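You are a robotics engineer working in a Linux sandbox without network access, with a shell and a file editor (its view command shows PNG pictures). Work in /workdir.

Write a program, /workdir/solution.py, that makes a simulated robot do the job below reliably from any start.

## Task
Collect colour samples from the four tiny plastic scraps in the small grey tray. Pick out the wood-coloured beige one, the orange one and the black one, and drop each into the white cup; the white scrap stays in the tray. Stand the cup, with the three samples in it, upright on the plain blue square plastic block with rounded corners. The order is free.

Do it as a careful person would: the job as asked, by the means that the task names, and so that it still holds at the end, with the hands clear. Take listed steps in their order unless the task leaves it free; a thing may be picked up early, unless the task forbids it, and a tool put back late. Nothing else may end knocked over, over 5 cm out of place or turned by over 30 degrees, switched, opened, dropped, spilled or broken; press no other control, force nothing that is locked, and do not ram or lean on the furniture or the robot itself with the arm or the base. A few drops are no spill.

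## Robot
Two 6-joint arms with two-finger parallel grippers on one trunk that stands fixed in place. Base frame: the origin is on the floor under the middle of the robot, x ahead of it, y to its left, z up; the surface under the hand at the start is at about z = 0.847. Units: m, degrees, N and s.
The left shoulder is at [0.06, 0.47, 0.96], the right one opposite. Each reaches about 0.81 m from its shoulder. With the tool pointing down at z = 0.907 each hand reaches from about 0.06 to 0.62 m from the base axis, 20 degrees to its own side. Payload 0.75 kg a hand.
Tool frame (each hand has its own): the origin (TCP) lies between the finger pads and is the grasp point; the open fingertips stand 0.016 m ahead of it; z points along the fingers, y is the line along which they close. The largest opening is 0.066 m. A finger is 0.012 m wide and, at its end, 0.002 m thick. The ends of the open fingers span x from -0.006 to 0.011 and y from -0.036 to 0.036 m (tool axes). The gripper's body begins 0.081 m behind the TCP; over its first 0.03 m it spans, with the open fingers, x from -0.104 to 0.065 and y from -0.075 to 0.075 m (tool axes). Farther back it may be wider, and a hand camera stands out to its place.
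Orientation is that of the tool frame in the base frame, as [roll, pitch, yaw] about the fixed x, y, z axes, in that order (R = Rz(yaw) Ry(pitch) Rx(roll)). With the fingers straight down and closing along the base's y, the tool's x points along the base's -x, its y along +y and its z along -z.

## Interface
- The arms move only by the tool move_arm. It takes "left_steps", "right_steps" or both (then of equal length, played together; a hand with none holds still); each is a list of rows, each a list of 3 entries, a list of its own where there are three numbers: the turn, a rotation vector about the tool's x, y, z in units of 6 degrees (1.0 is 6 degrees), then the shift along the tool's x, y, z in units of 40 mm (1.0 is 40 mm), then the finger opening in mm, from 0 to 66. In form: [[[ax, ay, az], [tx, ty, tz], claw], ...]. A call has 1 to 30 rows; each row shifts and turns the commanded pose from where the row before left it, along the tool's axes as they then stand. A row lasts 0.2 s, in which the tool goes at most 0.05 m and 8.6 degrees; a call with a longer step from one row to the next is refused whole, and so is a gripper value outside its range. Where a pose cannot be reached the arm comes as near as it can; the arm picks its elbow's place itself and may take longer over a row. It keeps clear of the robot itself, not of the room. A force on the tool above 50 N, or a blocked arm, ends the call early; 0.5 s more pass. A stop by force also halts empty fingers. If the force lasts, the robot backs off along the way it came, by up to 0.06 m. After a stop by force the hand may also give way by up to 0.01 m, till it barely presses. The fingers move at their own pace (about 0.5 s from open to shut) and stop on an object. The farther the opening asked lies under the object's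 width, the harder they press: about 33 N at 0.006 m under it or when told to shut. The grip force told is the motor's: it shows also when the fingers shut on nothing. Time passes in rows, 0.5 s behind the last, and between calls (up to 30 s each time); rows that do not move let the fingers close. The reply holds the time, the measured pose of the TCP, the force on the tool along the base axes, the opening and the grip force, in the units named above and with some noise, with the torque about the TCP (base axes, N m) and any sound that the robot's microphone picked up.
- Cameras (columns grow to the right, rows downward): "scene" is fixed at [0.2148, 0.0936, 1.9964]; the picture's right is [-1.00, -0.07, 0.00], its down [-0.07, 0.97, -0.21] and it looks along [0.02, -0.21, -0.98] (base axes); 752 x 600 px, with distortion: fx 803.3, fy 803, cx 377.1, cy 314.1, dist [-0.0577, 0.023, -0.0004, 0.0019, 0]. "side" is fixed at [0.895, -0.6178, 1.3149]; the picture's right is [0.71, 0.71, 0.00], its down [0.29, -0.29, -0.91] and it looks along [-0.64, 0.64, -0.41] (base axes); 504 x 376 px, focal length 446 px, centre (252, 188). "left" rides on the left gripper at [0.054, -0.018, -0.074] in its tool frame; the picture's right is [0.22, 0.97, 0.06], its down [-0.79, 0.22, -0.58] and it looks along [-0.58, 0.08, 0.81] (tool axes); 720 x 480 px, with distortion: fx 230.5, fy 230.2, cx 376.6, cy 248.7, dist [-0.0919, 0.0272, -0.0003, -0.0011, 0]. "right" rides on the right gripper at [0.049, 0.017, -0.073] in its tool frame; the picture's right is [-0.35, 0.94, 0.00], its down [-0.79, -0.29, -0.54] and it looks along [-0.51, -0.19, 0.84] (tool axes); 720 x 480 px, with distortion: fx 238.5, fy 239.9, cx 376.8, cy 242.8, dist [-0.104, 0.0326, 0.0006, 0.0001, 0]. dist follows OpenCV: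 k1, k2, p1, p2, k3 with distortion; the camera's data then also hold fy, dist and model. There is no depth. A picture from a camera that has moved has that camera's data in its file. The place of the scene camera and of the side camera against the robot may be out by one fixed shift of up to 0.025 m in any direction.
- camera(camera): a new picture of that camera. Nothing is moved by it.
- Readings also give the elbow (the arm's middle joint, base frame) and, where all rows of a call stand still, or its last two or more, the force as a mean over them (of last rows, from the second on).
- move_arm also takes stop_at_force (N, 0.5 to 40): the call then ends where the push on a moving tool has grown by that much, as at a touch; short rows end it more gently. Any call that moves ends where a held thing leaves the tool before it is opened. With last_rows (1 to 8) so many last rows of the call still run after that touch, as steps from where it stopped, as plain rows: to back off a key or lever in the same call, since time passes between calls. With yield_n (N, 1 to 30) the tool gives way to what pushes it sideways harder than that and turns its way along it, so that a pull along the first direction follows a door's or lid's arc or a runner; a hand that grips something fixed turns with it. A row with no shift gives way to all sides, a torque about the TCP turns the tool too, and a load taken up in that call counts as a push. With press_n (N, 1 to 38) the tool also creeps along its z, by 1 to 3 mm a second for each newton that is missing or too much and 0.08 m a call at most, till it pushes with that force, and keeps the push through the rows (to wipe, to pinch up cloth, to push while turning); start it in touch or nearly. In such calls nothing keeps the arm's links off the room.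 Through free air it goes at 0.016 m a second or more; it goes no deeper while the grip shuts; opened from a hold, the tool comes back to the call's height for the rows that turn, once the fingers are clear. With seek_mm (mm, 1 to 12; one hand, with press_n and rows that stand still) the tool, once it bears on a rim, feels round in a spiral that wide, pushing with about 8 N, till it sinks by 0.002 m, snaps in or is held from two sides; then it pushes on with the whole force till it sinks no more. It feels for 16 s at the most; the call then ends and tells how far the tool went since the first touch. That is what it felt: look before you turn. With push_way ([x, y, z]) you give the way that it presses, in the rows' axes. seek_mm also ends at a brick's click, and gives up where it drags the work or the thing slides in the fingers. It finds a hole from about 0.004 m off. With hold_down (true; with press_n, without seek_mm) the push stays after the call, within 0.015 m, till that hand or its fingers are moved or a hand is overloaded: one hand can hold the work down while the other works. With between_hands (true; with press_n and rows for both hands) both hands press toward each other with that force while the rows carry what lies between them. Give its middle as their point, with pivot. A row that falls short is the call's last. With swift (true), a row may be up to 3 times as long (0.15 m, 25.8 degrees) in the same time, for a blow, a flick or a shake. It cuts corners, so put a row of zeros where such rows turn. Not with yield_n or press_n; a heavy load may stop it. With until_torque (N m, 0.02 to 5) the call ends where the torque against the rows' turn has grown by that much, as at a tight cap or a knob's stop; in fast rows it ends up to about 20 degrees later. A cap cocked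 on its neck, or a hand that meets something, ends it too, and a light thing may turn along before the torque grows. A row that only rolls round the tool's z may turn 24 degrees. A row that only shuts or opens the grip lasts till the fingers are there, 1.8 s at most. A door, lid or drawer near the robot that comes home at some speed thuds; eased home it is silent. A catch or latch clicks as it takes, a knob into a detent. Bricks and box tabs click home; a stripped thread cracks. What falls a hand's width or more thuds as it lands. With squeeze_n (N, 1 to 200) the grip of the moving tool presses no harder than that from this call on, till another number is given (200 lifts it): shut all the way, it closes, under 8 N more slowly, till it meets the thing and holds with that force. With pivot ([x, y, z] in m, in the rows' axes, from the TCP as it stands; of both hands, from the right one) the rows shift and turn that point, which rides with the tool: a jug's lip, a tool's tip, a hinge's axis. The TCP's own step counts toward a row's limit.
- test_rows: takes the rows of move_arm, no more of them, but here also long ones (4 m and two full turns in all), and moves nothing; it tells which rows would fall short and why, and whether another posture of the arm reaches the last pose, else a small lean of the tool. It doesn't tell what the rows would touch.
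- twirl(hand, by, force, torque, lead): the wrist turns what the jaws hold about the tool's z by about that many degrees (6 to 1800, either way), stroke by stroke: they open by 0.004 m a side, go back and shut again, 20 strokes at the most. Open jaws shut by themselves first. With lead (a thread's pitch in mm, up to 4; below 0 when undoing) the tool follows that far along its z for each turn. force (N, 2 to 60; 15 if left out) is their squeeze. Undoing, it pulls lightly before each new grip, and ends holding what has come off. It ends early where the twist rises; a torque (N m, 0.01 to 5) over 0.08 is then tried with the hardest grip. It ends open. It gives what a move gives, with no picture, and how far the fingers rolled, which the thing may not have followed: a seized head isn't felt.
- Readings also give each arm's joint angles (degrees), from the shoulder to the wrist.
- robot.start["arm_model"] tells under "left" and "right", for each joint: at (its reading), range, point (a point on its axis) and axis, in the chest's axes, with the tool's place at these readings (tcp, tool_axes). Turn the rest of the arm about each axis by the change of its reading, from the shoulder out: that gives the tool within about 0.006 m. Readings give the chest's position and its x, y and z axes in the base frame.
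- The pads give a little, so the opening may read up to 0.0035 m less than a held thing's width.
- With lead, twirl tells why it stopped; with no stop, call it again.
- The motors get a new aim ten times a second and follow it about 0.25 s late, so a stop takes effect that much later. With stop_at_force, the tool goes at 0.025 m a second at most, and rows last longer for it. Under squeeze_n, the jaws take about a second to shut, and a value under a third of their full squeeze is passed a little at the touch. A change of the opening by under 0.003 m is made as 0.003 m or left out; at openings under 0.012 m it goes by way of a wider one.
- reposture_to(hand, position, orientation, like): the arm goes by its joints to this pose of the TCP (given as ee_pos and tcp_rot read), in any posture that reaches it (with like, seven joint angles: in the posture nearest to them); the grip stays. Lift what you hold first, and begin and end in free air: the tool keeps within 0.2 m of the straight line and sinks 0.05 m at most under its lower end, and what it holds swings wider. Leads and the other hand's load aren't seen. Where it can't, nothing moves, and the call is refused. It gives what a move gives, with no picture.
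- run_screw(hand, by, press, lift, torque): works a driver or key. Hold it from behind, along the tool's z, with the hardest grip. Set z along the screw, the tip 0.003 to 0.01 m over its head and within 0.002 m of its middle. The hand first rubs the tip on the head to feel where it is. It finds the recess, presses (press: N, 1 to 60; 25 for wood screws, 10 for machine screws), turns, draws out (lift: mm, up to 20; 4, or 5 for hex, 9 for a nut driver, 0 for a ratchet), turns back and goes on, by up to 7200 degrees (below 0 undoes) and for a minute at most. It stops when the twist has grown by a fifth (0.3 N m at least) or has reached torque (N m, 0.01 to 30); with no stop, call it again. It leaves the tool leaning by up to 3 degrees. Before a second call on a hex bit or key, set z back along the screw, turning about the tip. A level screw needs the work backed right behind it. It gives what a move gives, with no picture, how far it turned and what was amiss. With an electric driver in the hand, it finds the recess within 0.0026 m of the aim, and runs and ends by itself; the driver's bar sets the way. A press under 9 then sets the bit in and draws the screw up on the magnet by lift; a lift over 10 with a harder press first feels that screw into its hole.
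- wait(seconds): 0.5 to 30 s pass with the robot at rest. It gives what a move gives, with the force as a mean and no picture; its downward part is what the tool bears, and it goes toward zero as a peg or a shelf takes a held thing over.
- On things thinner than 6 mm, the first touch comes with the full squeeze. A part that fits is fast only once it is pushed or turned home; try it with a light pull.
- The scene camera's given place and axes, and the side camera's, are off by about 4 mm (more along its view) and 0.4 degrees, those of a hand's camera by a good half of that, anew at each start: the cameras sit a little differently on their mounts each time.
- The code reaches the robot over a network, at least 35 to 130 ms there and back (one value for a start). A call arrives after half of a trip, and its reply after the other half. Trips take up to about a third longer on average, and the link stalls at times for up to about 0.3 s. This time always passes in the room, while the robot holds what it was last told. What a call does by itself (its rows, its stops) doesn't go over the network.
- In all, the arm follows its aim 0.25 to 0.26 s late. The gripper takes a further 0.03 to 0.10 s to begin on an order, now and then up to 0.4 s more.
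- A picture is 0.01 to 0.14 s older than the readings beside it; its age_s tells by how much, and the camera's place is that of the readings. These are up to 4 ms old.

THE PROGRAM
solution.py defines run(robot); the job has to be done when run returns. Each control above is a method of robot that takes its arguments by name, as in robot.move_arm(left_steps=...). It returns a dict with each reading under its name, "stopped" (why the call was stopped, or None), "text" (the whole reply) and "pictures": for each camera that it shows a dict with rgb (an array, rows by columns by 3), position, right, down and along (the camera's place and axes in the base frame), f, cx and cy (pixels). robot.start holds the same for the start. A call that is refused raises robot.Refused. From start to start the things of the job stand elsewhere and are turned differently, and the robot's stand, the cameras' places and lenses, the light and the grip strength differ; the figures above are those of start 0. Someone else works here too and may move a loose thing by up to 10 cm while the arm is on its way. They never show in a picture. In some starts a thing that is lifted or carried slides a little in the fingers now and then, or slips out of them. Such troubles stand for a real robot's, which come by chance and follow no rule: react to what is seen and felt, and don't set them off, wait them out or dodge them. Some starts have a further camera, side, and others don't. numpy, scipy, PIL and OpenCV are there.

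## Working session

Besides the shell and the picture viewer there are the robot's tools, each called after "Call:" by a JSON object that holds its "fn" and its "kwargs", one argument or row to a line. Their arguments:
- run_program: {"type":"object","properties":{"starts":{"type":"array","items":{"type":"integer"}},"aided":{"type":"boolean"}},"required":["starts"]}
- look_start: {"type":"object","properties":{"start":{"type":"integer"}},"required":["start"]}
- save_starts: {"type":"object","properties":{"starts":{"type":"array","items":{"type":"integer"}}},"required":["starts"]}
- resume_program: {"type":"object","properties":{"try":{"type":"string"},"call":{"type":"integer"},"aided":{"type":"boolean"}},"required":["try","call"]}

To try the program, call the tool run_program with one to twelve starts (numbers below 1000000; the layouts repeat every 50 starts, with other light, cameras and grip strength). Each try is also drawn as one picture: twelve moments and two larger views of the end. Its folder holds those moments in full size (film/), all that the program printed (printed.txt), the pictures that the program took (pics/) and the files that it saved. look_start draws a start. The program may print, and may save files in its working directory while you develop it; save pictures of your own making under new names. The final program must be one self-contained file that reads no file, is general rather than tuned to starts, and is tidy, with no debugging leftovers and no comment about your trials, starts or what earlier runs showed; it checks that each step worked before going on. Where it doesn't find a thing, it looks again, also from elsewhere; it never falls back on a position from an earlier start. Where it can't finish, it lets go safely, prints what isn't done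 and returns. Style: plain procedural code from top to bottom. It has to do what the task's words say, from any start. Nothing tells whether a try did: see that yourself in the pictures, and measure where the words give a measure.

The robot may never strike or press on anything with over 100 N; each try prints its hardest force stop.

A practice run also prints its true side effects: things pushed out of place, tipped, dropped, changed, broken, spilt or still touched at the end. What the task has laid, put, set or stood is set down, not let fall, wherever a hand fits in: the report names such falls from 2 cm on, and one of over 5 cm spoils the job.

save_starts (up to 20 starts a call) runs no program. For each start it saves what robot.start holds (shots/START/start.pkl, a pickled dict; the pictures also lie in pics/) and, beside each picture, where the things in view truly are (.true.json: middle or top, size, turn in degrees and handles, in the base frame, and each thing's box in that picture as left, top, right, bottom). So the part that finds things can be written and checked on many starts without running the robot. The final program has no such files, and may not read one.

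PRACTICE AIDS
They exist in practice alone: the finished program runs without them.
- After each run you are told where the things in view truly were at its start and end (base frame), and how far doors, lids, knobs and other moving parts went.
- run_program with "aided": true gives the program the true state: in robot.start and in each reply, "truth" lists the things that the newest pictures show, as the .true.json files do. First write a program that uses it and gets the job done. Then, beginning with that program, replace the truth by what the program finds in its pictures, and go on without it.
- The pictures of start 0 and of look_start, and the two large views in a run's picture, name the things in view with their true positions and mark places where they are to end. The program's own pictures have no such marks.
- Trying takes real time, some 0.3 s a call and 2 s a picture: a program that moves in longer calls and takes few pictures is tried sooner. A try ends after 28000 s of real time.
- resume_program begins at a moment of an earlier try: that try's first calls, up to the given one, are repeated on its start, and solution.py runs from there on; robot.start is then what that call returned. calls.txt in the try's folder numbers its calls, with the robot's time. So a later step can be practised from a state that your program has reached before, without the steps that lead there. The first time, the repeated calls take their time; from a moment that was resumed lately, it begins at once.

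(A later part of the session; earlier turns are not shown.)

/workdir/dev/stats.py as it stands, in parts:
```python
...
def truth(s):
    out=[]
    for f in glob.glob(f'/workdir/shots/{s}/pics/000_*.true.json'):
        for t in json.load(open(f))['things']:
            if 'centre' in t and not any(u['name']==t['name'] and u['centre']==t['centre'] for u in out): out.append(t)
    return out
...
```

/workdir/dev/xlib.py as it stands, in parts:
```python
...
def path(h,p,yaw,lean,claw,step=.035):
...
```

```bash
cd /workdir && ls -la . src dev && cat src/a_head.py src/b_cam.py src/c_fingers.py
```

```text
.:
total 44
drwxr-xr-x  9 agent agent 4096 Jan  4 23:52 .
drwxr-xr-x 22 root  root  4096 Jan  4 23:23 ..
drwxr-xr-x  2 agent agent 4096 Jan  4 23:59 dev
drwxr-xr-x  2 agent agent 4096 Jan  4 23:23 pics
drwxr-xr-x  8 agent agent 4096 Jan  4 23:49 runs
drwxr-xr-x 62 agent agent 4096 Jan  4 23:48 shots
-rw-r--r--  1 agent agent 4823 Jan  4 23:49 solution.py
drwxr-xr-x  2 agent agent 4096 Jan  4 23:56 src
drwxr-xr-x  3 agent agent 4096 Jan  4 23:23 start0
drwxr-xr-x  2 agent agent 4096 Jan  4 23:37 view

dev:
total 88
drwxr-xr-x 2 agent agent 4096 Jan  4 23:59 .
drwxr-xr-x 9 agent agent 4096 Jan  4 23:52 ..
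-rw-r--r-- 1 agent agent  924 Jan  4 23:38 camerr.py
-rw-r--r-- 1 agent agent 1634 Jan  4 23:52 common.py
-rw-r--r-- 1 agent agent  945 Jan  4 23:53 cupshape.py
-rw-r--r-- 1 agent agent  632 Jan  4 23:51 data.py
-rw-r--r-- 1 agent agent 1249 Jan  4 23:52 err1.py
-rw-r--r-- 1 agent agent  791 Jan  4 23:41 fing.py
-rw-r--r-- 1 agent agent 1306 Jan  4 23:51 fing2.py
-rw-r--r-- 1 agent agent 2176 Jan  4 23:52 fingfit.py
-rw-r--r-- 1 agent agent 1313 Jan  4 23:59 fric.py
-rw-r--r-- 1 agent agent  539 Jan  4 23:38 geo.py
-rw-r--r-- 1 agent agent 1352 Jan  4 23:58 handtest.py
-rw-r--r-- 1 agent agent  678 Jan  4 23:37 montage.py
-rw-r--r-- 1 agent agent 1329 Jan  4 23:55 scenetest.py
-rw-r--r-- 1 agent agent  603 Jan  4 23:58 scr0.py
-rw-r--r-- 1 agent agent 1829 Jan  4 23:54 shapefit.py
-rw-r--r-- 1 agent agent  525 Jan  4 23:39 show.py
-rw-r--r-- 1 agent agent 1217 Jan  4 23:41 st2.py
-rw-r--r-- 1 agent agent 1127 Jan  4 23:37 stats.py
-rw-r--r-- 1 agent agent 2952 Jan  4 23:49 xlib.py
-rw-r--r-- 1 agent agent  570 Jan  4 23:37 zoom.py

src:
total 36
drwxr-xr-x 2 agent agent 4096 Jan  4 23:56 .
drwxr-xr-x 9 agent agent 4096 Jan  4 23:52 ..
-rw-r--r-- 1 agent agent  228 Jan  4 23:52 a_head.py
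-rw-r--r-- 1 agent agent 5092 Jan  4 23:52 b_cam.py
-rw-r--r-- 1 agent agent 2284 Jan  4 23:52 c_fingers.py
-rw-r--r-- 1 agent agent 3481 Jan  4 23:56 d_things.py
-rw-r--r-- 1 agent agent 8151 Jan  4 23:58 e_belief.py
"""Put the beige, orange and black scraps into the cup and stand the cup on the blue block."""
import cv2
import numpy as np
from scipy import ndimage
from scipy.spatial.transform import Rotation

UP = np.array([0.0, 0.0, 1.0])


# ---------------------------------------------------------------- pictures

def turn(rotvec):
    return Rotation.from_rotvec(rotvec).as_matrix()


def unit(v):
    return v / np.maximum(np.linalg.norm(v, axis=-1, keepdims=True), 1e-12)


def make_view(picture):
    """A picture with its camera and its tones: log brightness, warmth and greenness."""
    rgb = np.asarray(picture["rgb"], np.float32)
    red, green, blue = cv2.split(np.log(cv2.GaussianBlur(rgb, (0, 0), 0.7) + 10))
    axes = np.array([picture["right"], picture["down"], picture["along"]], float)
    return {"tone": cv2.merge([(red + green + blue) / 3, red - blue, green - (red + blue) / 2]),
            "free": np.ones(rgb.shape[:2], np.float32),
            "eye": np.array(picture["position"], float),
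            "axes": Rotation.from_matrix(axes).as_matrix(),
            "focal": np.array([picture["f"], picture.get("fy", picture["f"])], float),
            "centre": np.array([picture["cx"], picture["cy"]], float),
            "dist": np.array(picture.get("dist", np.zeros(5)), float)}


def distort(view, x, y):
    k1, k2, p1, p2, k3 = view["dist"]
    x, y = np.clip(x, -30, 30), np.clip(y, -30, 30)
    r2 = np.minimum(x * x + y * y, 9.0)
    gain = 1 + r2 * (k1 + r2 * (k2 + r2 * k3)) + 2 * (p1 * y + p2 * x)
    return np.stack([x * gain + p2 * r2, y * gain + p1 * r2], -1)


def project(view, points):
    q = (points - view["eye"]) @ view["axes"].T
    depth = np.maximum(q[..., 2], 1e-4)
    return distort(view, q[..., 0] / depth, q[..., 1] / depth) * view["focal"] + view["centre"]


def rays(view, pixels):
    wanted = (np.asarray(pixels, float) - view["centre"]) / view["focal"]
    q = wanted.copy()
    for _ in range(25):
        q += 0.8 * (wanted - distort(view, q[..., 0], q[..., 1]))
    return unit(np.concatenate([q, np.ones_like(q[..., :1])], -1) @ view["axes"])


def sample(image, pixels):
    grid = np.float32(pixels).reshape(len(pixels), -1, 2)
    return cv2.remap(image, grid, None, cv2.INTER_LINEAR).reshape(pixels.shape[:-1] + image.shape[2:])


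def shifted(view, shift, rotvec, pivot):
    """The view with its camera turned about the pivot and then shifted."""
    rot = turn(rotvec)
    return dict(view, eye=pivot + rot @ (view["eye"] - pivot) + shift, axes=view["axes"] @ rot.T)


def edge_strength(view, pixels, normals, contrast, offsets):
    """How well the tone steps across the normals suit the expected contrast, from 0 to 1.

    A contrast is three weights: brighter inside, cooler inside, and any step in brightness.
    """
    line = pixels[:, None] + offsets[:, None] * normals[:, None]
    inside, outside = line - normals[:, None], line + normals[:, None]
    step = sample(view["tone"], inside) - sample(view["tone"], outside)
    clear = np.minimum(sample(view["free"], inside), sample(view["free"], outside)) > 0.999
    raw = (contrast[:, :1] * step[..., 0] - contrast[:, 1:2] * step[..., 1]
           + contrast[:, 2:] * np.abs(step[..., 0]))
    raw = np.maximum(raw, 0) * clear
    return raw / (raw + 0.15)


def fit_edges(model, guess, mean, information, reaches):
    """Pull a model's outline onto the picture's edges, against a Gaussian prior.

    model(values, like) gives the view, the outline's points, points just outside them and
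    their contrasts; like fixes which points are visible. Gives the values, their information,
    the share of the visible outline that lies on edges and the share that is visible.
    """
    values = np.array(guess, float)
    for reach in reaches:
        view, points, beyond, contrast = model(values, values)
        pixels = project(view, points)
        normals = unit(project(view, beyond) - pixels)
        offsets = np.linspace(-reach, reach, 4 * int(np.ceil(reach)) + 1)
        strength = edge_strength(view, pixels, normals, contrast, offsets)
        votes = ndimage.uniform_filter1d(strength, 3, axis=0) * np.exp(-0.5 * (offsets / reach) ** 2)
        peak = votes.argmax(1)
        near = np.abs(offsets - offsets[peak][:, None]) < 1.3
        best = (strength * near).max(1)
        pull = np.maximum(strength - 0.75 * best[:, None], 0) * near + 1e-9
        gap = pull @ offsets / pull.sum(1)
        slopes = []
        for nudge in np.eye(len(values)) * 1e-5:
            moved = project(*model(values + nudge, values)[:2])
            slopes.append(((moved - pixels) * normals).sum(1) / 1e-5)
        slopes = np.array(slopes).T
        visible = sample(view["free"], pixels) > 0.999
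        change = np.zeros(len(values))
        for scale in (reach, reach / 2, reach / 3, reach / 4):
            miss = gap - slopes @ change
            weight = 0.6 * np.minimum(best, 0.5) * visible / (1 + (miss / max(scale, 0.6)) ** 2) ** 2
            total = information + slopes.T @ (slopes * weight[:, None])
            change = np.linalg.solve(total, slopes.T @ (weight * gap) + information @ (mean - values))
        values += change
    on_edge = visible & (np.abs(gap - slopes @ change) < 1.0) & (best > 0.25)
    return values, total, on_edge.sum() / max(visible.sum(), 1), visible.mean()


# ---------------------------------------------------------------- fingers

TIP = np.array([0.0033, 0.0, 0.016])    # middle of the fingertips in the tool frame


def finger_edge(back, side, opening, camera_side, outer):
    """Points on one long edge of a wedge-shaped finger, so far back from its tip."""
    x = 0.0078 + 0.206 * back if camera_side else -0.0009 - 0.355 * back
    if camera_side:
        x = x + np.clip(back - 0.054, 0, 0.008)
    y = np.minimum(0.0018 + 0.427 * back, 0.028) if outer else 0.095 * back - 0.0001
    return np.stack([x, side * (opening / 2 + y), TIP[2] - back], -1)


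def find_camera_mount(view, opening, mean, information):
    """Correct a hand camera's place in the tool frame by the outline of the fingers."""
    back = np.linspace(0.001, 0.046, 16)
    lines = []
    for side in (-1, 1):
        lines += [finger_edge(back, side, opening, True, True),
                  finger_edge(back, side, opening, False, False),
                  np.linspace([0, side * opening / 2, 0.0144], [0.006, side * opening / 2, 0.0144], 5)]
    points = np.vstack(lines)
    along = np.vstack([np.tile(unit(line[-1] - line[0]), (len(line), 1)) for line in lines])
    core = np.sign(points) * [0, opening / 2 + 0.005, 0] + [0.002, 0, -0.005]
    outward = unit(np.cross(along, points - view["eye"]))
    outward *= np.sign(((points - core) * outward).sum(1))[:, None]
    contrast = np.tile([-1.0, 0, 0], (len(points), 1))

    def model(values, _):
        return shifted(view, values[:3], values[3:], view["eye"]), points, points + 1e-3 * outward, contrast

    return fit_edges(model, mean, mean, information, (20, 12, 8, 5, 3, 2))


def mask_fingers(view, opening):
    """Mark what the fingers hide in a view that is given in the tool frame."""
    hidden = np.zeros(view["free"].shape, np.uint8)
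    for side in (-1, 1):
        for start in np.arange(0, 0.075, 0.005):
            back = np.array([start, start + 0.005])
            corners = np.vstack([finger_edge(back, side, opening, a, b) for a in (0, 1) for b in (0, 1)])
            pixels = np.int32(np.clip(project(view, corners), -2000, 2000))
            cv2.fillConvexPoly(hidden, cv2.convexHull(pixels), 1)
    view["free"] = np.float32(1 - cv2.dilate(hidden, np.ones((7, 7), np.uint8)))
```

```bash
cd /workdir && cat src/d_things.py src/e_belief.py
```

```text
# ---------------------------------------------------------------- tray, cup and block

# A size is half the length, half the width and the height. The radii of the corners and of
# the top edge (lip) are shares of the half width; taper is the foot's width over the top's.
SHAPES = {
    "tray": {"size": (0.070, 0.045, 0.045), "corner": 0.215, "lip": 0.029, "taper": 1.0,
             "contrast": (0, 1, 0.3)},
    "cup": {"size": (0.0385, 0.0385, 0.075), "corner": 1.0, "lip": 0.043, "taper": 0.8,
            "contrast": (0.6, 1, 0)},
    "block": {"size": (0.055, 0.055, 0.030), "corner": 0.23, "lip": 0.04, "taper": 1.0,
              "contrast": (0, 0.6, 0)},
}
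FLOOR = 0.004       # thickness of the tray's and the cup's floor
CUP_FLOOR = 0.74    # radius of the cup's floor over that of its rim


def ring(kind, size):
    """Points and outward normals round a thing's top, in its own frame."""
    radius = SHAPES[kind]["corner"] * size[1]
    core = np.array(size[:2]) - radius
    signs = np.array([[1, 1], [-1, 1], [-1, -1], [1, -1], [1, 1]])
    bent, straight = (16, 0) if kind == "cup" else (3, 14)
    points, normals = [], []
    for k in range(4):
        angles = np.pi / 2 * (k + np.r_[(np.arange(bent) + 0.5) / bent, np.ones(straight)])
        share = np.r_[np.zeros(bent), (np.arange(straight) + 0.5) / max(straight, 1)][:, None]
        normals.append(np.stack([np.cos(angles), np.sin(angles)], -1))
        points.append(core * (signs[k] + share * (signs[k + 1] - signs[k])) + radius * normals[-1])
    return np.vstack(points), np.vstack(normals)


def to_room(thing, points):
    return points @ turn(UP * thing["yaw"]).T + thing["foot"]


def to_thing(thing, points):
    return (points - thing["foot"]) @ turn(UP * thing["yaw"])


def raised(points, height):
    return np.concatenate([points, np.full(points.shape[:-1] + (1,), height)], -1)


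def outline(thing, eye):
    """The edges of a thing that show from an eye given in its own frame."""
    kind, shape = thing["kind"], SHAPES[thing["kind"]]
    flat, normals = ring(kind, thing["size"])
    usual, height = ring(kind, shape["size"])[0], shape["size"][2]
    outward = raised(normals, 0.0)
    flare = (1 - shape["taper"]) * (eye[2] / height - 1)
    facing = ((eye[:2] - usual * (1 + flare)) * normals).sum(1) / max(eye[2] - height, 0.01)
    wall_shows = facing > 0
    lip = shape["lip"] * thing["size"][1]
    rim = raised(flat - lip * normals, thing["size"][2] - lip)
    across = unit(np.cross(np.cross(UP, outward), eye - rim))
    parts = [(rim + lip * across, across, shape["contrast"], ~wall_shows),
             (raised(flat * shape["taper"], 0.001), outward, (0, 0.8, 0.2), wall_shows)]
    if kind != "block":
        parts += [(rim + lip * across, across, (1, 0.3, 0), wall_shows),
                  (rim - lip * across, across, (-1, 0, 0), (facing > -0.15) | (kind == "tray"))]
    if kind == "cup":
        sight = usual * CUP_FLOOR + (eye[:2] - usual * CUP_FLOOR) * height / max(eye[2], height)
        parts.append((raised(flat * CUP_FLOOR, FLOOR), outward, (-1, 0, 0),
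                      np.linalg.norm(sight, axis=1) < 0.85 * shape["size"][0]))
    points = np.vstack([points[shows] for points, _, _, shows in parts])
    beyond = points + 1e-3 * np.vstack([way[shows] for _, way, _, shows in parts])
    contrast = np.vstack([np.tile(contrast, (shows.sum(), 1)) for _, _, contrast, shows in parts])
    return to_room(thing, points), to_room(thing, beyond), contrast


# ---------------------------------------------------------------- where things are

# One Kalman filter holds the bench's height, each thing's place, turn and size, and how far
# each camera truly is from its reading (a shift and a turn; for a hand, about its TCP).
SLOTS = {name: np.arange(1 + 6 * k, 7 + 6 * k)
         for k, name in enumerate(("scene", "left", "right", "tray", "cup", "block"))}
WORK_AREA = (np.array([0.18, -0.66]), np.array([0.74, 0.56]))
WAYS = np.stack([np.cos(np.arange(24) * np.pi / 12), np.sin(np.arange(24) * np.pi / 12)], -1)


def first_belief():
    mean, cov = np.zeros(37), np.zeros((37, 37))
    mean[0], cov[0, 0] = 0.85, 0.007 ** 2
    hand = [0.005, 0.005, 0.003] + [0.045] * 3
    spreads = {"scene": [0.011] * 3 + [0.006] * 3, "left": hand, "right": hand,
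               "tray": [1, 1, 3, 0.004, 0.003, 0.0023],
               "cup": [1, 1, 1e-3, 1e-5, 1e-5, 3e-4],
               "block": [1, 1, 3, 1e-4, 1e-4, 0.0013]}
    for name, slot in SLOTS.items():
        cov[slot, slot] = np.square(spreads[name])
    for kind, shape in SHAPES.items():
        slot = SLOTS[kind]
        mean[slot] = np.r_[0.4, 0, 0, shape["size"]]
        if kind != "tray":
            cov[np.ix_(slot[3:], slot[3:])] += 0.05 ** 2 * np.outer(shape["size"], shape["size"])
    return mean, cov


def thing_from(job, kind, mean):
    values = mean[SLOTS[kind]]
    stand = job["mean"][SLOTS["block"][5]] if kind == "cup" and job["cup_on_block"] else 0.0
    return {"kind": kind, "foot": np.r_[values[:2], mean[0] + stand], "yaw": values[2], "size": values[3:]}


def known(job, kind):
    return thing_from(job, kind, job["mean"])


def top_of(thing):
    return thing["foot"] + UP * thing["size"][2]


def corrected(view, mean):
    error = mean[SLOTS[view["name"]]]
    return shifted(view, error[:3], error[3:], view["pivot"])


def plan_view(view, low, high, height, step):
    """A level grid of points, the picture's tones there, and where the picture shows them."""
    grid = np.stack(np.meshgrid(np.arange(low[0], high[0], step), np.arange(low[1], high[1], step),
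                                indexing="ij"), -1)
    pixels = project(view, raised(grid, height))
    return grid, sample(view["tone"], pixels), sample(view["free"], pixels) > 0.999


def edge_maps(view, kind, low, high, height, step):
    """For 24 outward directions, how near each point of a level grid is to a fitting edge."""
    grid, tone, shown = plan_view(view, low, high, height, step)
    shade = {"tray": 0.15, "cup": 0.6, "block": 0.0}[kind] * tone[..., 0] - tone[..., 1]
    slope = np.stack(np.gradient(shade), -1) * ndimage.binary_erosion(shown)[..., None]
    size = np.linalg.norm(slope, axis=-1)
    maps = []
    for way in WAYS:
        match = np.maximum(-slope @ way / (size + 1e-6), 0) ** 6
        edge = np.float32(match * size / (size + (0.3 if kind == "block" else 0.1)))
        maps.append(cv2.blur(cv2.dilate(edge, np.ones((5, 5))), (3, 3)))
    return grid, np.array(maps)


def likely_places(view, thing, low, high, count):
    """Places and turns at which the picture has edges like those of a thing's silhouette."""
    step = 0.0025
    grid, edges = edge_maps(view, thing["kind"], low, high, top_of(thing)[2], step)
    if thing["kind"] != "cup":
        wall_shows = np.moveaxis((view["eye"][:2] - grid) @ WAYS.T, -1, 0) > 0
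        edges = np.where(wall_shows, edge_maps(view, thing["kind"], low, high, thing["foot"][2], step)[1], edges)
    rows, columns = grid.shape[:2]
    edges = np.pad(edges, ((0, 0), (48, 48), (48, 48)))
    flat, normals = ring(thing["kind"], thing["size"])
    yaws = np.radians(np.arange(0, {"tray": 180, "cup": 1, "block": 90}[thing["kind"]], 7.5))
    scores = np.zeros((len(yaws), rows, columns), np.float32)
    for score, yaw in zip(scores, yaws):
        cells = np.int32(np.round(flat @ turn(UP * yaw)[:2, :2].T / step)) + 48
        ways = np.int32(np.round((np.arctan2(normals[:, 1], normals[:, 0]) + yaw) * 12 / np.pi)) % 24
        for (i, j), way in zip(cells, ways):
            score += edges[way, i:i + rows, j:j + columns]
    places = []
    for _ in range(count):
        k, i, j = np.unravel_index(scores.argmax(), scores.shape)
        places.append(np.r_[grid[i, j], yaws[k]])
        scores[:, max(i - 5, 0):i + 6, max(j - 5, 0):j + 6] = 0
    return places


def colours(view, thing):
    """The tone of a thing's top, and of its rim, against the tone around it."""
    flat = ring(thing["kind"], thing["size"])[0]
    tones = []
    for scales in ((0.3, 0.5, 0.7), (0.96,), (1.3, 1.6, 1.9)):
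        pixels = project(view, to_room(thing, raised(np.vstack([flat * s for s in scales]), thing["size"][2])))
        shown = sample(view["free"], pixels) > 0.999
        tones.append(np.median(sample(view["tone"], pixels)[shown], 0) if shown.any() else np.zeros(3))
    return tones[0] - tones[2], tones[1] - tones[2]


def has_its_colour(view, thing):
    top, rim = colours(view, thing)
    if thing["kind"] == "block":
        return top[1] < -0.35 and top[2] < 0.25
    if thing["kind"] == "cup":
        return rim[0] > 0.05 and rim[1] < 0
    return top[0] < 0.25 and rim[1] < 0 and top[2] < 0.2


def fit_thing(job, view, kind, guess, freedom):
    """Fit a thing that may have moved by about so much; gives the belief that would follow."""
    slot = SLOTS[kind]
    used = np.r_[0, SLOTS[view["name"]], slot]
    cov = job["cov"].copy()
    cov[slot[:3], slot[:3]] += np.square([freedom, freedom, 0 if kind == "cup" else 10 * freedom])
    information = np.linalg.inv(cov[np.ix_(used, used)])

    def unpack(values):
        mean = job["mean"].copy()
        mean[used] = values
        return corrected(view, mean), thing_from(job, kind, mean)

    def model(values, like):
        (seen, thing), (seen_like, thing_like) = unpack(values), unpack(like)
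        return (seen,) + outline(thing, to_thing(thing_like, seen_like["eye"]))

    reaches = (18, 12, 8, 6, 4, 3, 2) if view["name"] in ("left", "right") else (8, 6, 4, 3, 2, 2)
    values, total, match, visible = fit_edges(model, guess[used], job["mean"][used], information, reaches)
    change = values - job["mean"][used]
    gain = cov[:, used] @ information
    rival = {"tray": "block", "block": "tray"}.get(kind)
    taken = rival in job["seen"] and np.linalg.norm(values[7:9] - job["mean"][SLOTS[rival][:2]]) < 0.06
    plausible = (change @ information @ change < 30 and visible > 0.35 and not taken
                 and has_its_colour(*unpack(values)))
    return {"mean": job["mean"] + gain @ change,
            "cov": cov - gain @ (cov[np.ix_(used, used)] - np.linalg.inv(total)) @ gain.T,
            "dbg": (match, visible, change @ information @ change, *np.concatenate(colours(*unpack(values)))),  #DEV
            "score": (match - 0.3 * (1 - visible)) * plausible}


def locate(job, view, kind):
    """Find a thing in a view, where it was or anywhere else, and update the belief."""
    slot = SLOTS[kind]
    fits = [fit_thing(job, view, kind, job["mean"], 0.0007)] if kind in job["seen"] else []
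    if not fits or fits[0]["score"] < 0.75:
        low, high = WORK_AREA
        if view["name"] in ("left", "right"):
            low, high = view["eye"][:2] - 0.28, view["eye"][:2] + 0.28
        period = np.pi if kind == "tray" else np.pi / 2
        loose = []
        for place in likely_places(corrected(view, job["mean"]), known(job, kind), low, high, 4):
            guess = job["mean"].copy()
            place[2] -= period * np.round((place[2] - guess[slot[2]]) / period)
            guess[slot[:3]] = place
            loose.append(fit_thing(job, view, kind, guess, 0.1))
        moved = max(loose, key=lambda fit: fit["score"])
        job["dbg"] = loose  #DEV
        fits += [fit_thing(job, view, kind, moved["mean"], 0.0007), dict(moved, score=moved["score"] - 0.06)]
    best = max(fits, key=lambda fit: fit["score"])
    dev_located(job, view, kind, fits, best)  #DEV
    if best["score"] < (0.5 if kind == "cup" else 0.6):
        return False
    job["mean"], job["cov"] = best["mean"], (best["cov"] + best["cov"].T) / 2
    job["seen"].add(kind)
    return True
```

```bash
cd /workdir && cat dev/common.py dev/data.py dev/xlib.py dev/handtest.py dev/scr0.py dev/montage.py dev/show.py dev/stats.py; cat solution.py | tail -80
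```

```text
import sys; sys.path.insert(0,'/workdir/dev')
import glob
for _f in sorted(glob.glob('/workdir/src/*.py')): exec(compile(open(_f).read(),_f,'exec'))
from montage import load,grid; from data import views; import os,pickle,json,time
np.set_printoptions(precision=1,suppress=True,linewidth=200)
def readpose(st,h): return np.array(st[h+'_ee_pos']),Rotation.from_euler('xyz',st[h+'_tcp_rot'],degrees=True).as_matrix()
def toolview(pic,st,h):
    v=make_view(pic); P,R=readpose(st,h); v['eye']=R.T@(v['eye']-P); v['axes']=v['axes']@R; return v
def mount(st,h):
    return find_camera_mount(toolview(st['pictures'][h],st,h),st[h+'_gripper_width'],np.zeros(6),np.diag(1/np.array([.002]*3+[.004]*3)**2))
def handview(pic,st,h,m):
    v=toolview(pic,st,h); v=shifted(v,m[:3],m[3:],v['eye']); mask_fingers(v,st[h+'_gripper_width']); P,R=readpose(st,h)
    v['eye']=P+R@v['eye']; v['axes']=v['axes']@R.T; v['tcp']=P; return v
NAME={'tray':'scrap tray','cup':'desiccant cup','block':'weighing riser'}
def truething(kind,t):
    s=t['size']; size=np.array([s[0]/2,s[1]/2,s[2]]); 
    if kind=='cup': size[0]=size[1]
    return dict(kind=kind,foot=np.r_[t['centre'][:2],t['foot_top_z'][0]],yaw=np.radians(t['yaw']),size=size)
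def drawn(rgb,view,things,k=1):
    im=cv2.resize(rgb[:,:,::-1].copy(),None,fx=k,fy=k,interpolation=cv2.INTER_CUBIC)
    for t in things:
        for q in project(view,outline(t,to_thing(t,view['eye']))[0]): cv2.circle(im,tuple(np.int32(np.clip((q+.5)*k-.5,-999,9999)*8)),7,(0,0,255),-1,cv2.LINE_AA,3)
    return im
def crop(im,c,w,h): 
    return cv2.getRectSubPix(im,(w,h),(float(round(c[0]))+.5,float(round(c[1]))+.5))
import sys; sys.path.insert(0,'/workdir/dev')
import pickle,glob,cv2,numpy as np,os
def views(run):
    L=pickle.load(open(f'/workdir/runs/{run}/log.pkl','rb'))
    files=[f for f in sorted(glob.glob(f'/workdir/runs/{run}/pics/*.png')) if not os.path.basename(f).startswith('000')]
    out=[];last=None
    for r in L:
        if 'left_ee_pos' in r: last=r
        for c,p in r['pictures'].items():
            f=files[len(out)]; assert f.endswith(c+'.png')
            p=dict(p,rgb=cv2.imread(f)[:,:,::-1].copy())
            out.append(dict(cam=c,pic=p,st=last,tag=r['tag'],TR=r['TR'],file=f,truth=r.get('truth')))
    return out
import numpy as np, cv2, pickle, time
from scipy.spatial.transform import Rotation as Ro
np.set_printoptions(precision=4,suppress=True,linewidth=200)
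def rot(st,h): return Ro.from_euler('xyz',st[h+'_tcp_rot'],degrees=True).as_matrix()
def pos(st,h): return np.array(st[h+'_ee_pos'])
SH={'left':np.array([.06,.47,.96]),'right':np.array([.06,-.47,.96])}
DOWN=np.diag([-1.,1,-1])
def orient(h,p,yaw,tilt):
    d=np.array(p)-SH[h]; d[2]=0; d/=np.linalg.norm(d)
    ax=np.cross(d,[0,0,1.])
    return Ro.from_rotvec(ax*np.radians(tilt)).as_matrix()@Ro.from_euler('z',yaw,degrees=True).as_matrix()@DOWN
def rows(p0,R0,p1,R1,claw,step=.03,ang=7.,still=0):
    rv=Ro.from_matrix(R0.T@R1).as_rotvec()
    n=int(max(1,np.ceil(np.linalg.norm(p1-p0)/step),np.ceil(np.degrees(np.linalg.norm(rv))/ang)))
    out=[];R=R0
    for i in range(n):
        out.append([list(map(float,np.degrees(rv)/n/6)),list(map(float,R.T@(p1-p0)/n/.04)),claw])
        R=R@Ro.from_rotvec(rv/n).as_matrix()
    return out+[[[0,0,0],[0,0,0],claw]]*still
LOG=[]
def axes(yaw,lean):
    return Ro.from_rotvec(np.radians([lean[1],-lean[0],0])).as_matrix()@Ro.from_euler('z',yaw,degrees=True).as_matrix()@DOWN
def stretch(h,p,lean): return np.linalg.norm(p-.2*axes(0,lean)[:,2]-SH[h])
def needlean(h,p,extra=(0,0),lim=.585):
    d=(np.array(p)-SH[h])[:2]; d/=np.linalg.norm(d)
    for t in range(0,70):
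        if stretch(h,p,d*t+extra)<lim: break
    return d*t+extra
def azim(h,p): return np.degrees(np.arctan2(p[1]-SH[h][1],p[0]-SH[h][0]))
ARM={}
def init(st):
    for h in SH: ARM[h]=dict(p=pos(st,h),R=rot(st,h),yaw=0.,lean=np.zeros(2))
def path(h,p,yaw,lean,claw,step=.035):
    a=ARM[h]; p=np.array(p,float); lean=np.array(lean,float)
    n=int(max(1,np.ceil(np.linalg.norm(p-a['p'])/step),np.ceil((abs(yaw-a['yaw'])+np.linalg.norm(lean-a['lean']))/7.5)))
    out=[];P,R=a['p'],a['R']
    for i in range(1,n+1):
        s=i/n; P1=a['p']+s*(p-a['p']); R1=axes(a['yaw']+s*(yaw-a['yaw']),a['lean']+s*(lean-a['lean']))
        out.append([(np.degrees(Ro.from_matrix(R.T@R1).as_rotvec())/6).tolist(),(R.T@(P1-P)/.04).tolist(),claw]); P,R=P1,R1
    ARM[h]=dict(p=p,R=R,yaw=yaw,lean=lean)
    return out
def go(robot,h,p,yaw,lean,claw,tag='',**kw):
    rw=path(h,p,yaw,lean,claw)
    for i in range(0,len(rw),30): r=robot.move_arm(**{h+'_steps':rw[i:i+30]},**kw)
    r['cmd']=(h,ARM[h]['p'],ARM[h]['R']); r['tag']=tag; LOG.append(r)
    if r['stopped']: print('stopped',tag,r['stopped'])
    return r
TR={}
def note(r):
    sc=[t for t in r.get('truth',[]) if t['name']=='purge scrap']
    if len(sc)==4 or (sc and 'scraps' not in TR): TR['scraps']=sc
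    for t in r.get('truth',[]):
        if 'centre' in t and t['name'] in ('scrap tray','desiccant cup','weighing riser'): TR[t['name']]=t
def snap(robot,c,tag):
    r=robot.camera(camera=c); note(r); r['tag']=tag; r['TR']=dict(TR)
    q=dict(r); q['pictures']={c:dict(r['pictures'][c],rgb=None)}
    LOG.append(q); return r['pictures'][c]
from common import *
import common
common.dev_located=lambda job,view,kind,fits,best: job.update(best=best,nf=len(fits),which=[f is best for f in fits].index(True))
out=[]
for run in sys.argv[1:]:
    s=int(run.split('start')[1]); st0=load(s); M={h:mount(st0,h)[0] for h in ('left','right')}
    m,c=first_belief(); job=dict(mean=m,cov=c,seen=set(),cup_on_block=False); line=[]
    for n,v in enumerate(views(run)):
        if n==0:
            w=make_view(v['pic']); w.update(name='scene',pivot=w['eye']); print(s,[locate(job,w,k) for k in ('tray','cup','block')])
        if v['tag'] not in NAME: continue
        h=v['cam']; k=v['tag']; w=handview(v['pic'],v['st'],h,M[h]); w.update(name=h,pivot=w['tcp'])
        sl=SLOTS[h]; job['cov'][sl,sl]+=np.square([.0012]*3+[.012]*3)
        t0=time.time(); ok=locate(job,w,k); tt=truething(k,v['TR'][NAME[k]]); e=known(job,k)
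        if k=='cup': tt['size'][:2]*=1.04
        line.append('%s%s %d/%d %.2f c%.0f s%+.1f h%+.1f z%+.1f'%(k[0],'' if ok else '!!',job['which'],job['nf'],job['best']['score'],job['best']['dbg'][2],(e['size'][0]/tt['size'][0]-1)*100,1e3*(e['size'][2]-tt['size'][2]),1e3*(e['foot'][2]-tt['foot'][2])))
        if k=='tray': out.append((s,corrected(w,job['mean']),e,v['pic']['rgb'],tt,v['TR']['scraps']))
    print(' | '.join(line))
pickle.dump(out,open('/tmp/trayviews.pkl','wb'))
from common import *
ims=[]
D=pickle.load(open('/tmp/trayviews.pkl','rb'))
for s,v,t,rgb,tt,sc in [D[i] for i in (0,3,6,8,12,16,18,21)]:
    g=np.stack(np.meshgrid(np.arange(-.075,.075,.0005),np.arange(-.05,.05,.0005)),-1)
    px=project(v,to_room(t,raised(g,.010))); tone=sample(v['tone'],px)
    bg=cv2.resize(ndimage.median_filter(tone[::4,::4],(13,13,1)),tone.shape[1::-1])
    d=tone-bg
    f=lambda a:cv2.applyColorMap(np.uint8(np.clip(128+a*128,0,255)),cv2.COLORMAP_JET)
    ims.append(np.hstack([sample(rgb,px)[:,:,::-1],f(d[...,0]),f(d[...,1])]))
cv2.imwrite('/workdir/view/m.png',grid(ims,2))
import pickle,sys,cv2,numpy as np
def load(s): return pickle.load(open(f'/workdir/shots/{s}/start.pkl','rb'))
def grid(ims,n):
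    h,w=ims[0].shape[:2]
    while len(ims)%n: ims.append(np.zeros_like(ims[0]))
    return np.vstack([np.hstack(ims[i:i+n]) for i in range(0,len(ims),n)])
if __name__=='__main__':
    cam=sys.argv[1]; a,b=int(sys.argv[2]),int(sys.argv[3])
    ims=[]
    for s in range(a,b):
        p=load(s)['pictures']
        im=p[cam]['rgb'][:,:,::-1].copy()
        im=cv2.resize(im,None,fx=.6,fy=.6,interpolation=cv2.INTER_AREA)
        cv2.putText(im,str(s),(5,20),0,.7,(0,255,255),2)
        ims.append(im)
    cv2.imwrite('/workdir/view/m.png',grid(ims,4))
import sys,cv2,numpy as np
sys.path.insert(0,'/workdir/dev')
from montage import grid
n=int(sys.argv[1]); sc=float(sys.argv[2])
ims=[]
for f in sys.argv[3:]:
    im=cv2.imread(f)
    if ims: im=cv2.resize(im,ims[0].shape[1::-1],interpolation=cv2.INTER_AREA if sc<1 else cv2.INTER_CUBIC)
    else: im=cv2.resize(im,None,fx=sc,fy=sc,interpolation=cv2.INTER_AREA if sc<1 else cv2.INTER_CUBIC)
    cv2.putText(im,f.split('/')[-1][:-4],(5,18),0,.55,(0,255,255),1)
    ims.append(im)
cv2.imwrite('/workdir/view/m.png',grid(ims,n))
import json,pickle,os,numpy as np,glob
def truth(s):
    out=[]
    for f in glob.glob(f'/workdir/shots/{s}/pics/000_*.true.json'):
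        for t in json.load(open(f))['things']:
            if 'centre' in t and not any(u['name']==t['name'] and u['centre']==t['centre'] for u in out): out.append(t)
    return out
if __name__=='__main__':
  names=set()
  for s in range(19,40):
    st=pickle.load(open(f'/workdir/shots/{s}/start.pkl','rb'))
    p=st['pictures']
    line=f"{s} side={int('side' in p)} cam={np.round(p['scene']['position'],2)} L={np.round(st['left_ee_pos'][:2],2)} R={np.round(st['right_ee_pos'][:2],2)}"
    T=truth(s)
    names|={t['name'] for t in T}
    try:
        cup=[t for t in T if t['name']=='desiccant cup'];blk=[t for t in T if t['name']=='weighing riser' and 'centre' in t]
        sc=[t for t in T if t['name']=='purge scrap']
        line+=f" cup {cup[0]['centre'][:2]} {cup[0]['size'][1]} z{cup[0]['foot_top_z'][0]} sc {np.round(np.mean([t['centre'] for t in sc],0)[:2],3)} n={len(sc)}"
        line+=f" blk {blk[0]['centre'][:2]}"
    except Exception as e: pass
    print(line)
  print(names)
    ax=np.cross(d,[0,0,1.])
    return Ro.from_rotvec(ax*np.radians(tilt)).as_matrix()@Ro.from_euler('z',yaw,degrees=True).as_matrix()@DOWN
def rows(p0,R0,p1,R1,claw,step=.03,ang=7.,still=0):
    rv=Ro.from_matrix(R0.T@R1).as_rotvec()
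    n=int(max(1,np.ceil(np.linalg.norm(p1-p0)/step),np.ceil(np.degrees(np.linalg.norm(rv))/ang)))
    out=[];R=R0
    for i in range(n):
        out.append([list(map(float,np.degrees(rv)/n/6)),list(map(float,R.T@(p1-p0)/n/.04)),claw])
        R=R@Ro.from_rotvec(rv/n).as_matrix()
    return out+[[[0,0,0],[0,0,0],claw]]*still
LOG=[]
def axes(yaw,lean):
    return Ro.from_rotvec(np.radians([lean[1],-lean[0],0])).as_matrix()@Ro.from_euler('z',yaw,degrees=True).as_matrix()@DOWN
def stretch(h,p,lean): return np.linalg.norm(p-.2*axes(0,lean)[:,2]-SH[h])
def needlean(h,p,extra=(0,0),lim=.585):
    d=(np.array(p)-SH[h])[:2]; d/=np.linalg.norm(d)
    for t in range(0,70):
        if stretch(h,p,d*t+extra)<lim: break
    return d*t+extra
def azim(h,p): return np.degrees(np.arctan2(p[1]-SH[h][1],p[0]-SH[h][0]))
ARM={}
def init(st):
    for h in SH: ARM[h]=dict(p=pos(st,h),R=rot(st,h),yaw=0.,lean=np.zeros(2))
def path(h,p,yaw,lean,claw,step=.035):
    a=ARM[h]; p=np.array(p,float); lean=np.array(lean,float)
    n=int(max(1,np.ceil(np.linalg.norm(p-a['p'])/step),np.ceil((abs(yaw-a['yaw'])+np.linalg.norm(lean-a['lean']))/7.5)))
    out=[];P,R=a['p'],a['R']
    for i in range(1,n+1):
        s=i/n; P1=a['p']+s*(p-a['p']); R1=axes(a['yaw']+s*(yaw-a['yaw']),a['lean']+s*(lean-a['lean']))
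        out.append([(np.degrees(Ro.from_matrix(R.T@R1).as_rotvec())/6).tolist(),(R.T@(P1-P)/.04).tolist(),claw]); P,R=P1,R1
    ARM[h]=dict(p=p,R=R,yaw=yaw,lean=lean)
    return out
def go(robot,h,p,yaw,lean,claw,tag='',**kw):
    rw=path(h,p,yaw,lean,claw)
    for i in range(0,len(rw),30): r=robot.move_arm(**{h+'_steps':rw[i:i+30]},**kw)
    r['cmd']=(h,ARM[h]['p'],ARM[h]['R']); r['tag']=tag; LOG.append(r)
    if r['stopped']: print('stopped',tag,r['stopped'])
    return r
TR={}
def note(r):
    sc=[t for t in r.get('truth',[]) if t['name']=='purge scrap']
    if len(sc)==4 or (sc and 'scraps' not in TR): TR['scraps']=sc
    for t in r.get('truth',[]):
        if 'centre' in t and t['name'] in ('scrap tray','desiccant cup','weighing riser'): TR[t['name']]=t
def snap(robot,c,tag):
    r=robot.camera(camera=c); note(r); r['tag']=tag; r['TR']=dict(TR)
    q=dict(r); q['pictures']={c:dict(r['pictures'][c],rgb=None)}
    LOG.append(q); return r['pictures'][c]
def run(robot):
    st=robot.start; init(st); note(st)
    rng=np.random.default_rng(int(abs(st['pictures']['scene']['position'][0])*1e4))
    PARK={'left':([.17,.24,1.09],-65),'right':([.17,-.24,1.09],65)}
    park=lambda h:go(robot,h,*PARK[h],[0,0],0,'park')
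    park('left');park('right'); snap(robot,'scene','scene')
    if 'side' in st['pictures']: snap(robot,'side','side')
    z0=TR['desiccant cup']['foot_top_z'][0]
    at=lambda n:np.array(TR[n]['centre'][:2]) if n in TR else np.mean([t['centre'][:2] for t in TR['scraps']],0)
    A='left' if at('scrap tray')[1]>0.04 else 'right'
    B='left' if at('weighing riser')[1]>0 else 'right'
    def view(h,n,z,off,dy,tl,claw,tag):
        p=np.r_[at(n)+rng.uniform(-off,off,2),z0+z+.016]
        lean=needlean(h,p,rng.uniform(-tl,tl,2))
        if np.linalg.norm(lean)>42: return
        yaw=azim(h,p)+rng.uniform(-dy,dy)*(1 if np.linalg.norm(lean)<25 else .3)
        a=ARM[h]
        if a['p'][2]<z0+.15: go(robot,h,np.r_[a['p'][:2],z0+.155],a['yaw'],needlean(h,np.r_[a['p'][:2],z0+.155],a['lean'],.598),claw,'up')
        p1=np.r_[p[:2],max(z0+.155,p[2]+.02)]
        go(robot,h,p1,yaw,needlean(h,p1,lean,.598),claw,'over')
        go(robot,h,p,yaw,lean,claw,'down'); snap(robot,h,tag)
    view(A,'scrap tray',.15,.02,0,0,0,'tray')
    view(A,'scrap tray',.11,.03,60,5,26,'tray')
    for z in (.1,.08,.07,.07): view(A,'scrap tray',z,.035,140,12,26,'tray')
    for z in (.15,.11): view(A,'desiccant cup',z,.02,60,5,12,'cup')
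    snap(robot,'scene','scene')
    if B!=A: 
        a=ARM[A]; p=np.r_[a['p'][:2]*.8+.2*SH[A][:2],z0+.18]; go(robot,A,p,a['yaw'],a['lean'],26,'up'); park(A)
    view(B,'desiccant cup',.15,.03,30,5,0,'cup')
    for z in (.12,.10): view(B,'desiccant cup',z,.035,90,5,26,'cup')
    for z in (.15,.12): view(B,'weighing riser',z,.04,60,5,26,'block')
    pickle.dump(LOG,open('log.pkl','wb'))
```

```bash
cd /workdir && python3 dev/handtest.py 006_start1 006_start5 006_start7 006_start8 >/dev/null && python3 dev/scr0.py; cat dev/fric.py; ls runs runs/006_start1/pics; python3 -c "
import sys; sys.path.insert(0,'dev')
from stats import truth
import json
for t in truth(1):
    if t['name'] in ('purge scrap','scrap tray','desiccant cup','weighing riser'): print(t)
"
```

```text
from common import *
SH={'left':np.array([.06,.47,.96]),'right':np.array([.06,-.47,.96])}
def ik(h,p,R):
    w=p-.2*R[:,2]-SH[h]; az=np.arctan2(w[1],w[0]); r=np.hypot(*w[:2]); d=np.linalg.norm(w)
    L1,L2=.3059,.3
    e=np.arccos(np.clip((d*d-L1*L1-L2*L2)/(2*L1*L2),-1,1)); a=np.arctan2(r,w[2])-np.arctan2(L2*np.sin(e),L1+L2*np.cos(e))
    F=turn(UP*az)@turn([0,a+e,0])
    return np.degrees(np.r_[az,a,e,Rotation.from_matrix(F.T@R).as_euler('ZYZ')])
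if __name__=='__main__':
  rows=[]
  for s in (1,5,7,8):
    L=pickle.load(open(f'/workdir/runs/006_start{s}/log.pkl','rb')); prev={}
    for r in L:
        if 'cmd' not in r: continue
        h,p,R=r['cmd']; P,Rm=readpose(r,h); qc=ik(h,p,R); qm=ik(h,P,Rm)
        if h in prev and r['tag']!='park': rows.append(np.r_[qm-prev[h],qm-qc,np.hypot(*(P-SH[h])[:2]),(P-p)*1e3,r['tag']=='down',s])
        prev[h]=qm
  rows=np.array(rows); np.set_printoptions(precision=2)
  for j in range(6):
    for sg in (1,-1):
        for lo,hi in ((0,.46),(.46,.58),(.58,1)):
            m=(rows[:,j]*sg>.3)&(rows[:,12]>lo)&(rows[:,12]<hi)
            print('j%d %+d r>%.2f'%(j,sg,lo) if lo==0 else '',np.percentile(rows[m,6+j],[10,50,90]) if m.any() else '-',end=' ')
        print()
  for d in (0,1): print(np.percentile(rows[rows[:,16]==d,13:16],[0,10,50,90,100],axis=0).T)
runs:
003_start0
004_start0
006_start1
006_start5
006_start7
006_start8

runs/006_start1/pics:
000_left.json
000_left.png
000_right.json
000_right.png
000_scene.json
000_scene.png
000_side.json
000_side.png
003_scene.json
003_scene.png
004_side.json
004_side.png
007_right.json
007_right.png
011_right.json
011_right.png
015_right.json
015_right.png
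020_right.json
020_right.png
025_right.json
025_right.png
029_right.json
029_right.png
034_right.json
034_right.png
038_right.json
038_right.png
039_scene.json
039_scene.png
045_left.json
045_left.png
048_left.json
048_left.png
053_left.json
053_left.png
058_left.json
058_left.png
061_left.json
061_left.png
{'name': 'purge scrap', 'centre': [0.351, -0.21, 0.86], 'size': [0.017, 0.017, 0.013], 'yaw': -42.0, 'tilt': 0, 'foot_top_z': [0.854, 0.866], 'box': [246, 312, 259, 322]}
{'name': 'desiccant cup', 'centre': [0.421, -0.079, 0.889], 'size': [0.081, 0.079, 0.08], 'yaw': 160.0, 'tilt': 0, 'foot_top_z': [0.85, 0.929], 'box': [307, 239, 360, 306]}
{'name': 'purge scrap', 'centre': [0.332, -0.284, 0.86], 'size': [0.017, 0.017, 0.013], 'yaw': 113.0, 'tilt': 0, 'foot_top_z': [0.854, 0.866], 'box': [208, 332, 219, 339]}
{'name': 'purge scrap', 'centre': [0.384, -0.242, 0.86], 'size': [0.017, 0.017, 0.013], 'yaw': -29.0, 'tilt': 0, 'foot_top_z': [0.854, 0.866]}
{'name': 'purge scrap', 'centre': [0.367, -0.305, 0.86], 'size': [0.017, 0.017, 0.013], 'yaw': -86.0, 'tilt': 0, 'foot_top_z': [0.854, 0.866]}
{'name': 'scrap tray', 'centre': [0.354, -0.262, 0.873], 'size': [0.137, 0.088, 0.046], 'yaw': -86.0, 'tilt': 0, 'foot_top_z': [0.85, 0.896], 'box': [182, 285, 283, 376]}
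{'name': 'weighing riser', 'centre': [0.427, 0.133, 0.864], 'size': [0.112, 0.112, 0.029], 'yaw': 12.0, 'tilt': 0, 'foot_top_z': [0.85, 0.878], 'box': [340, 226, 401, 265]}
```

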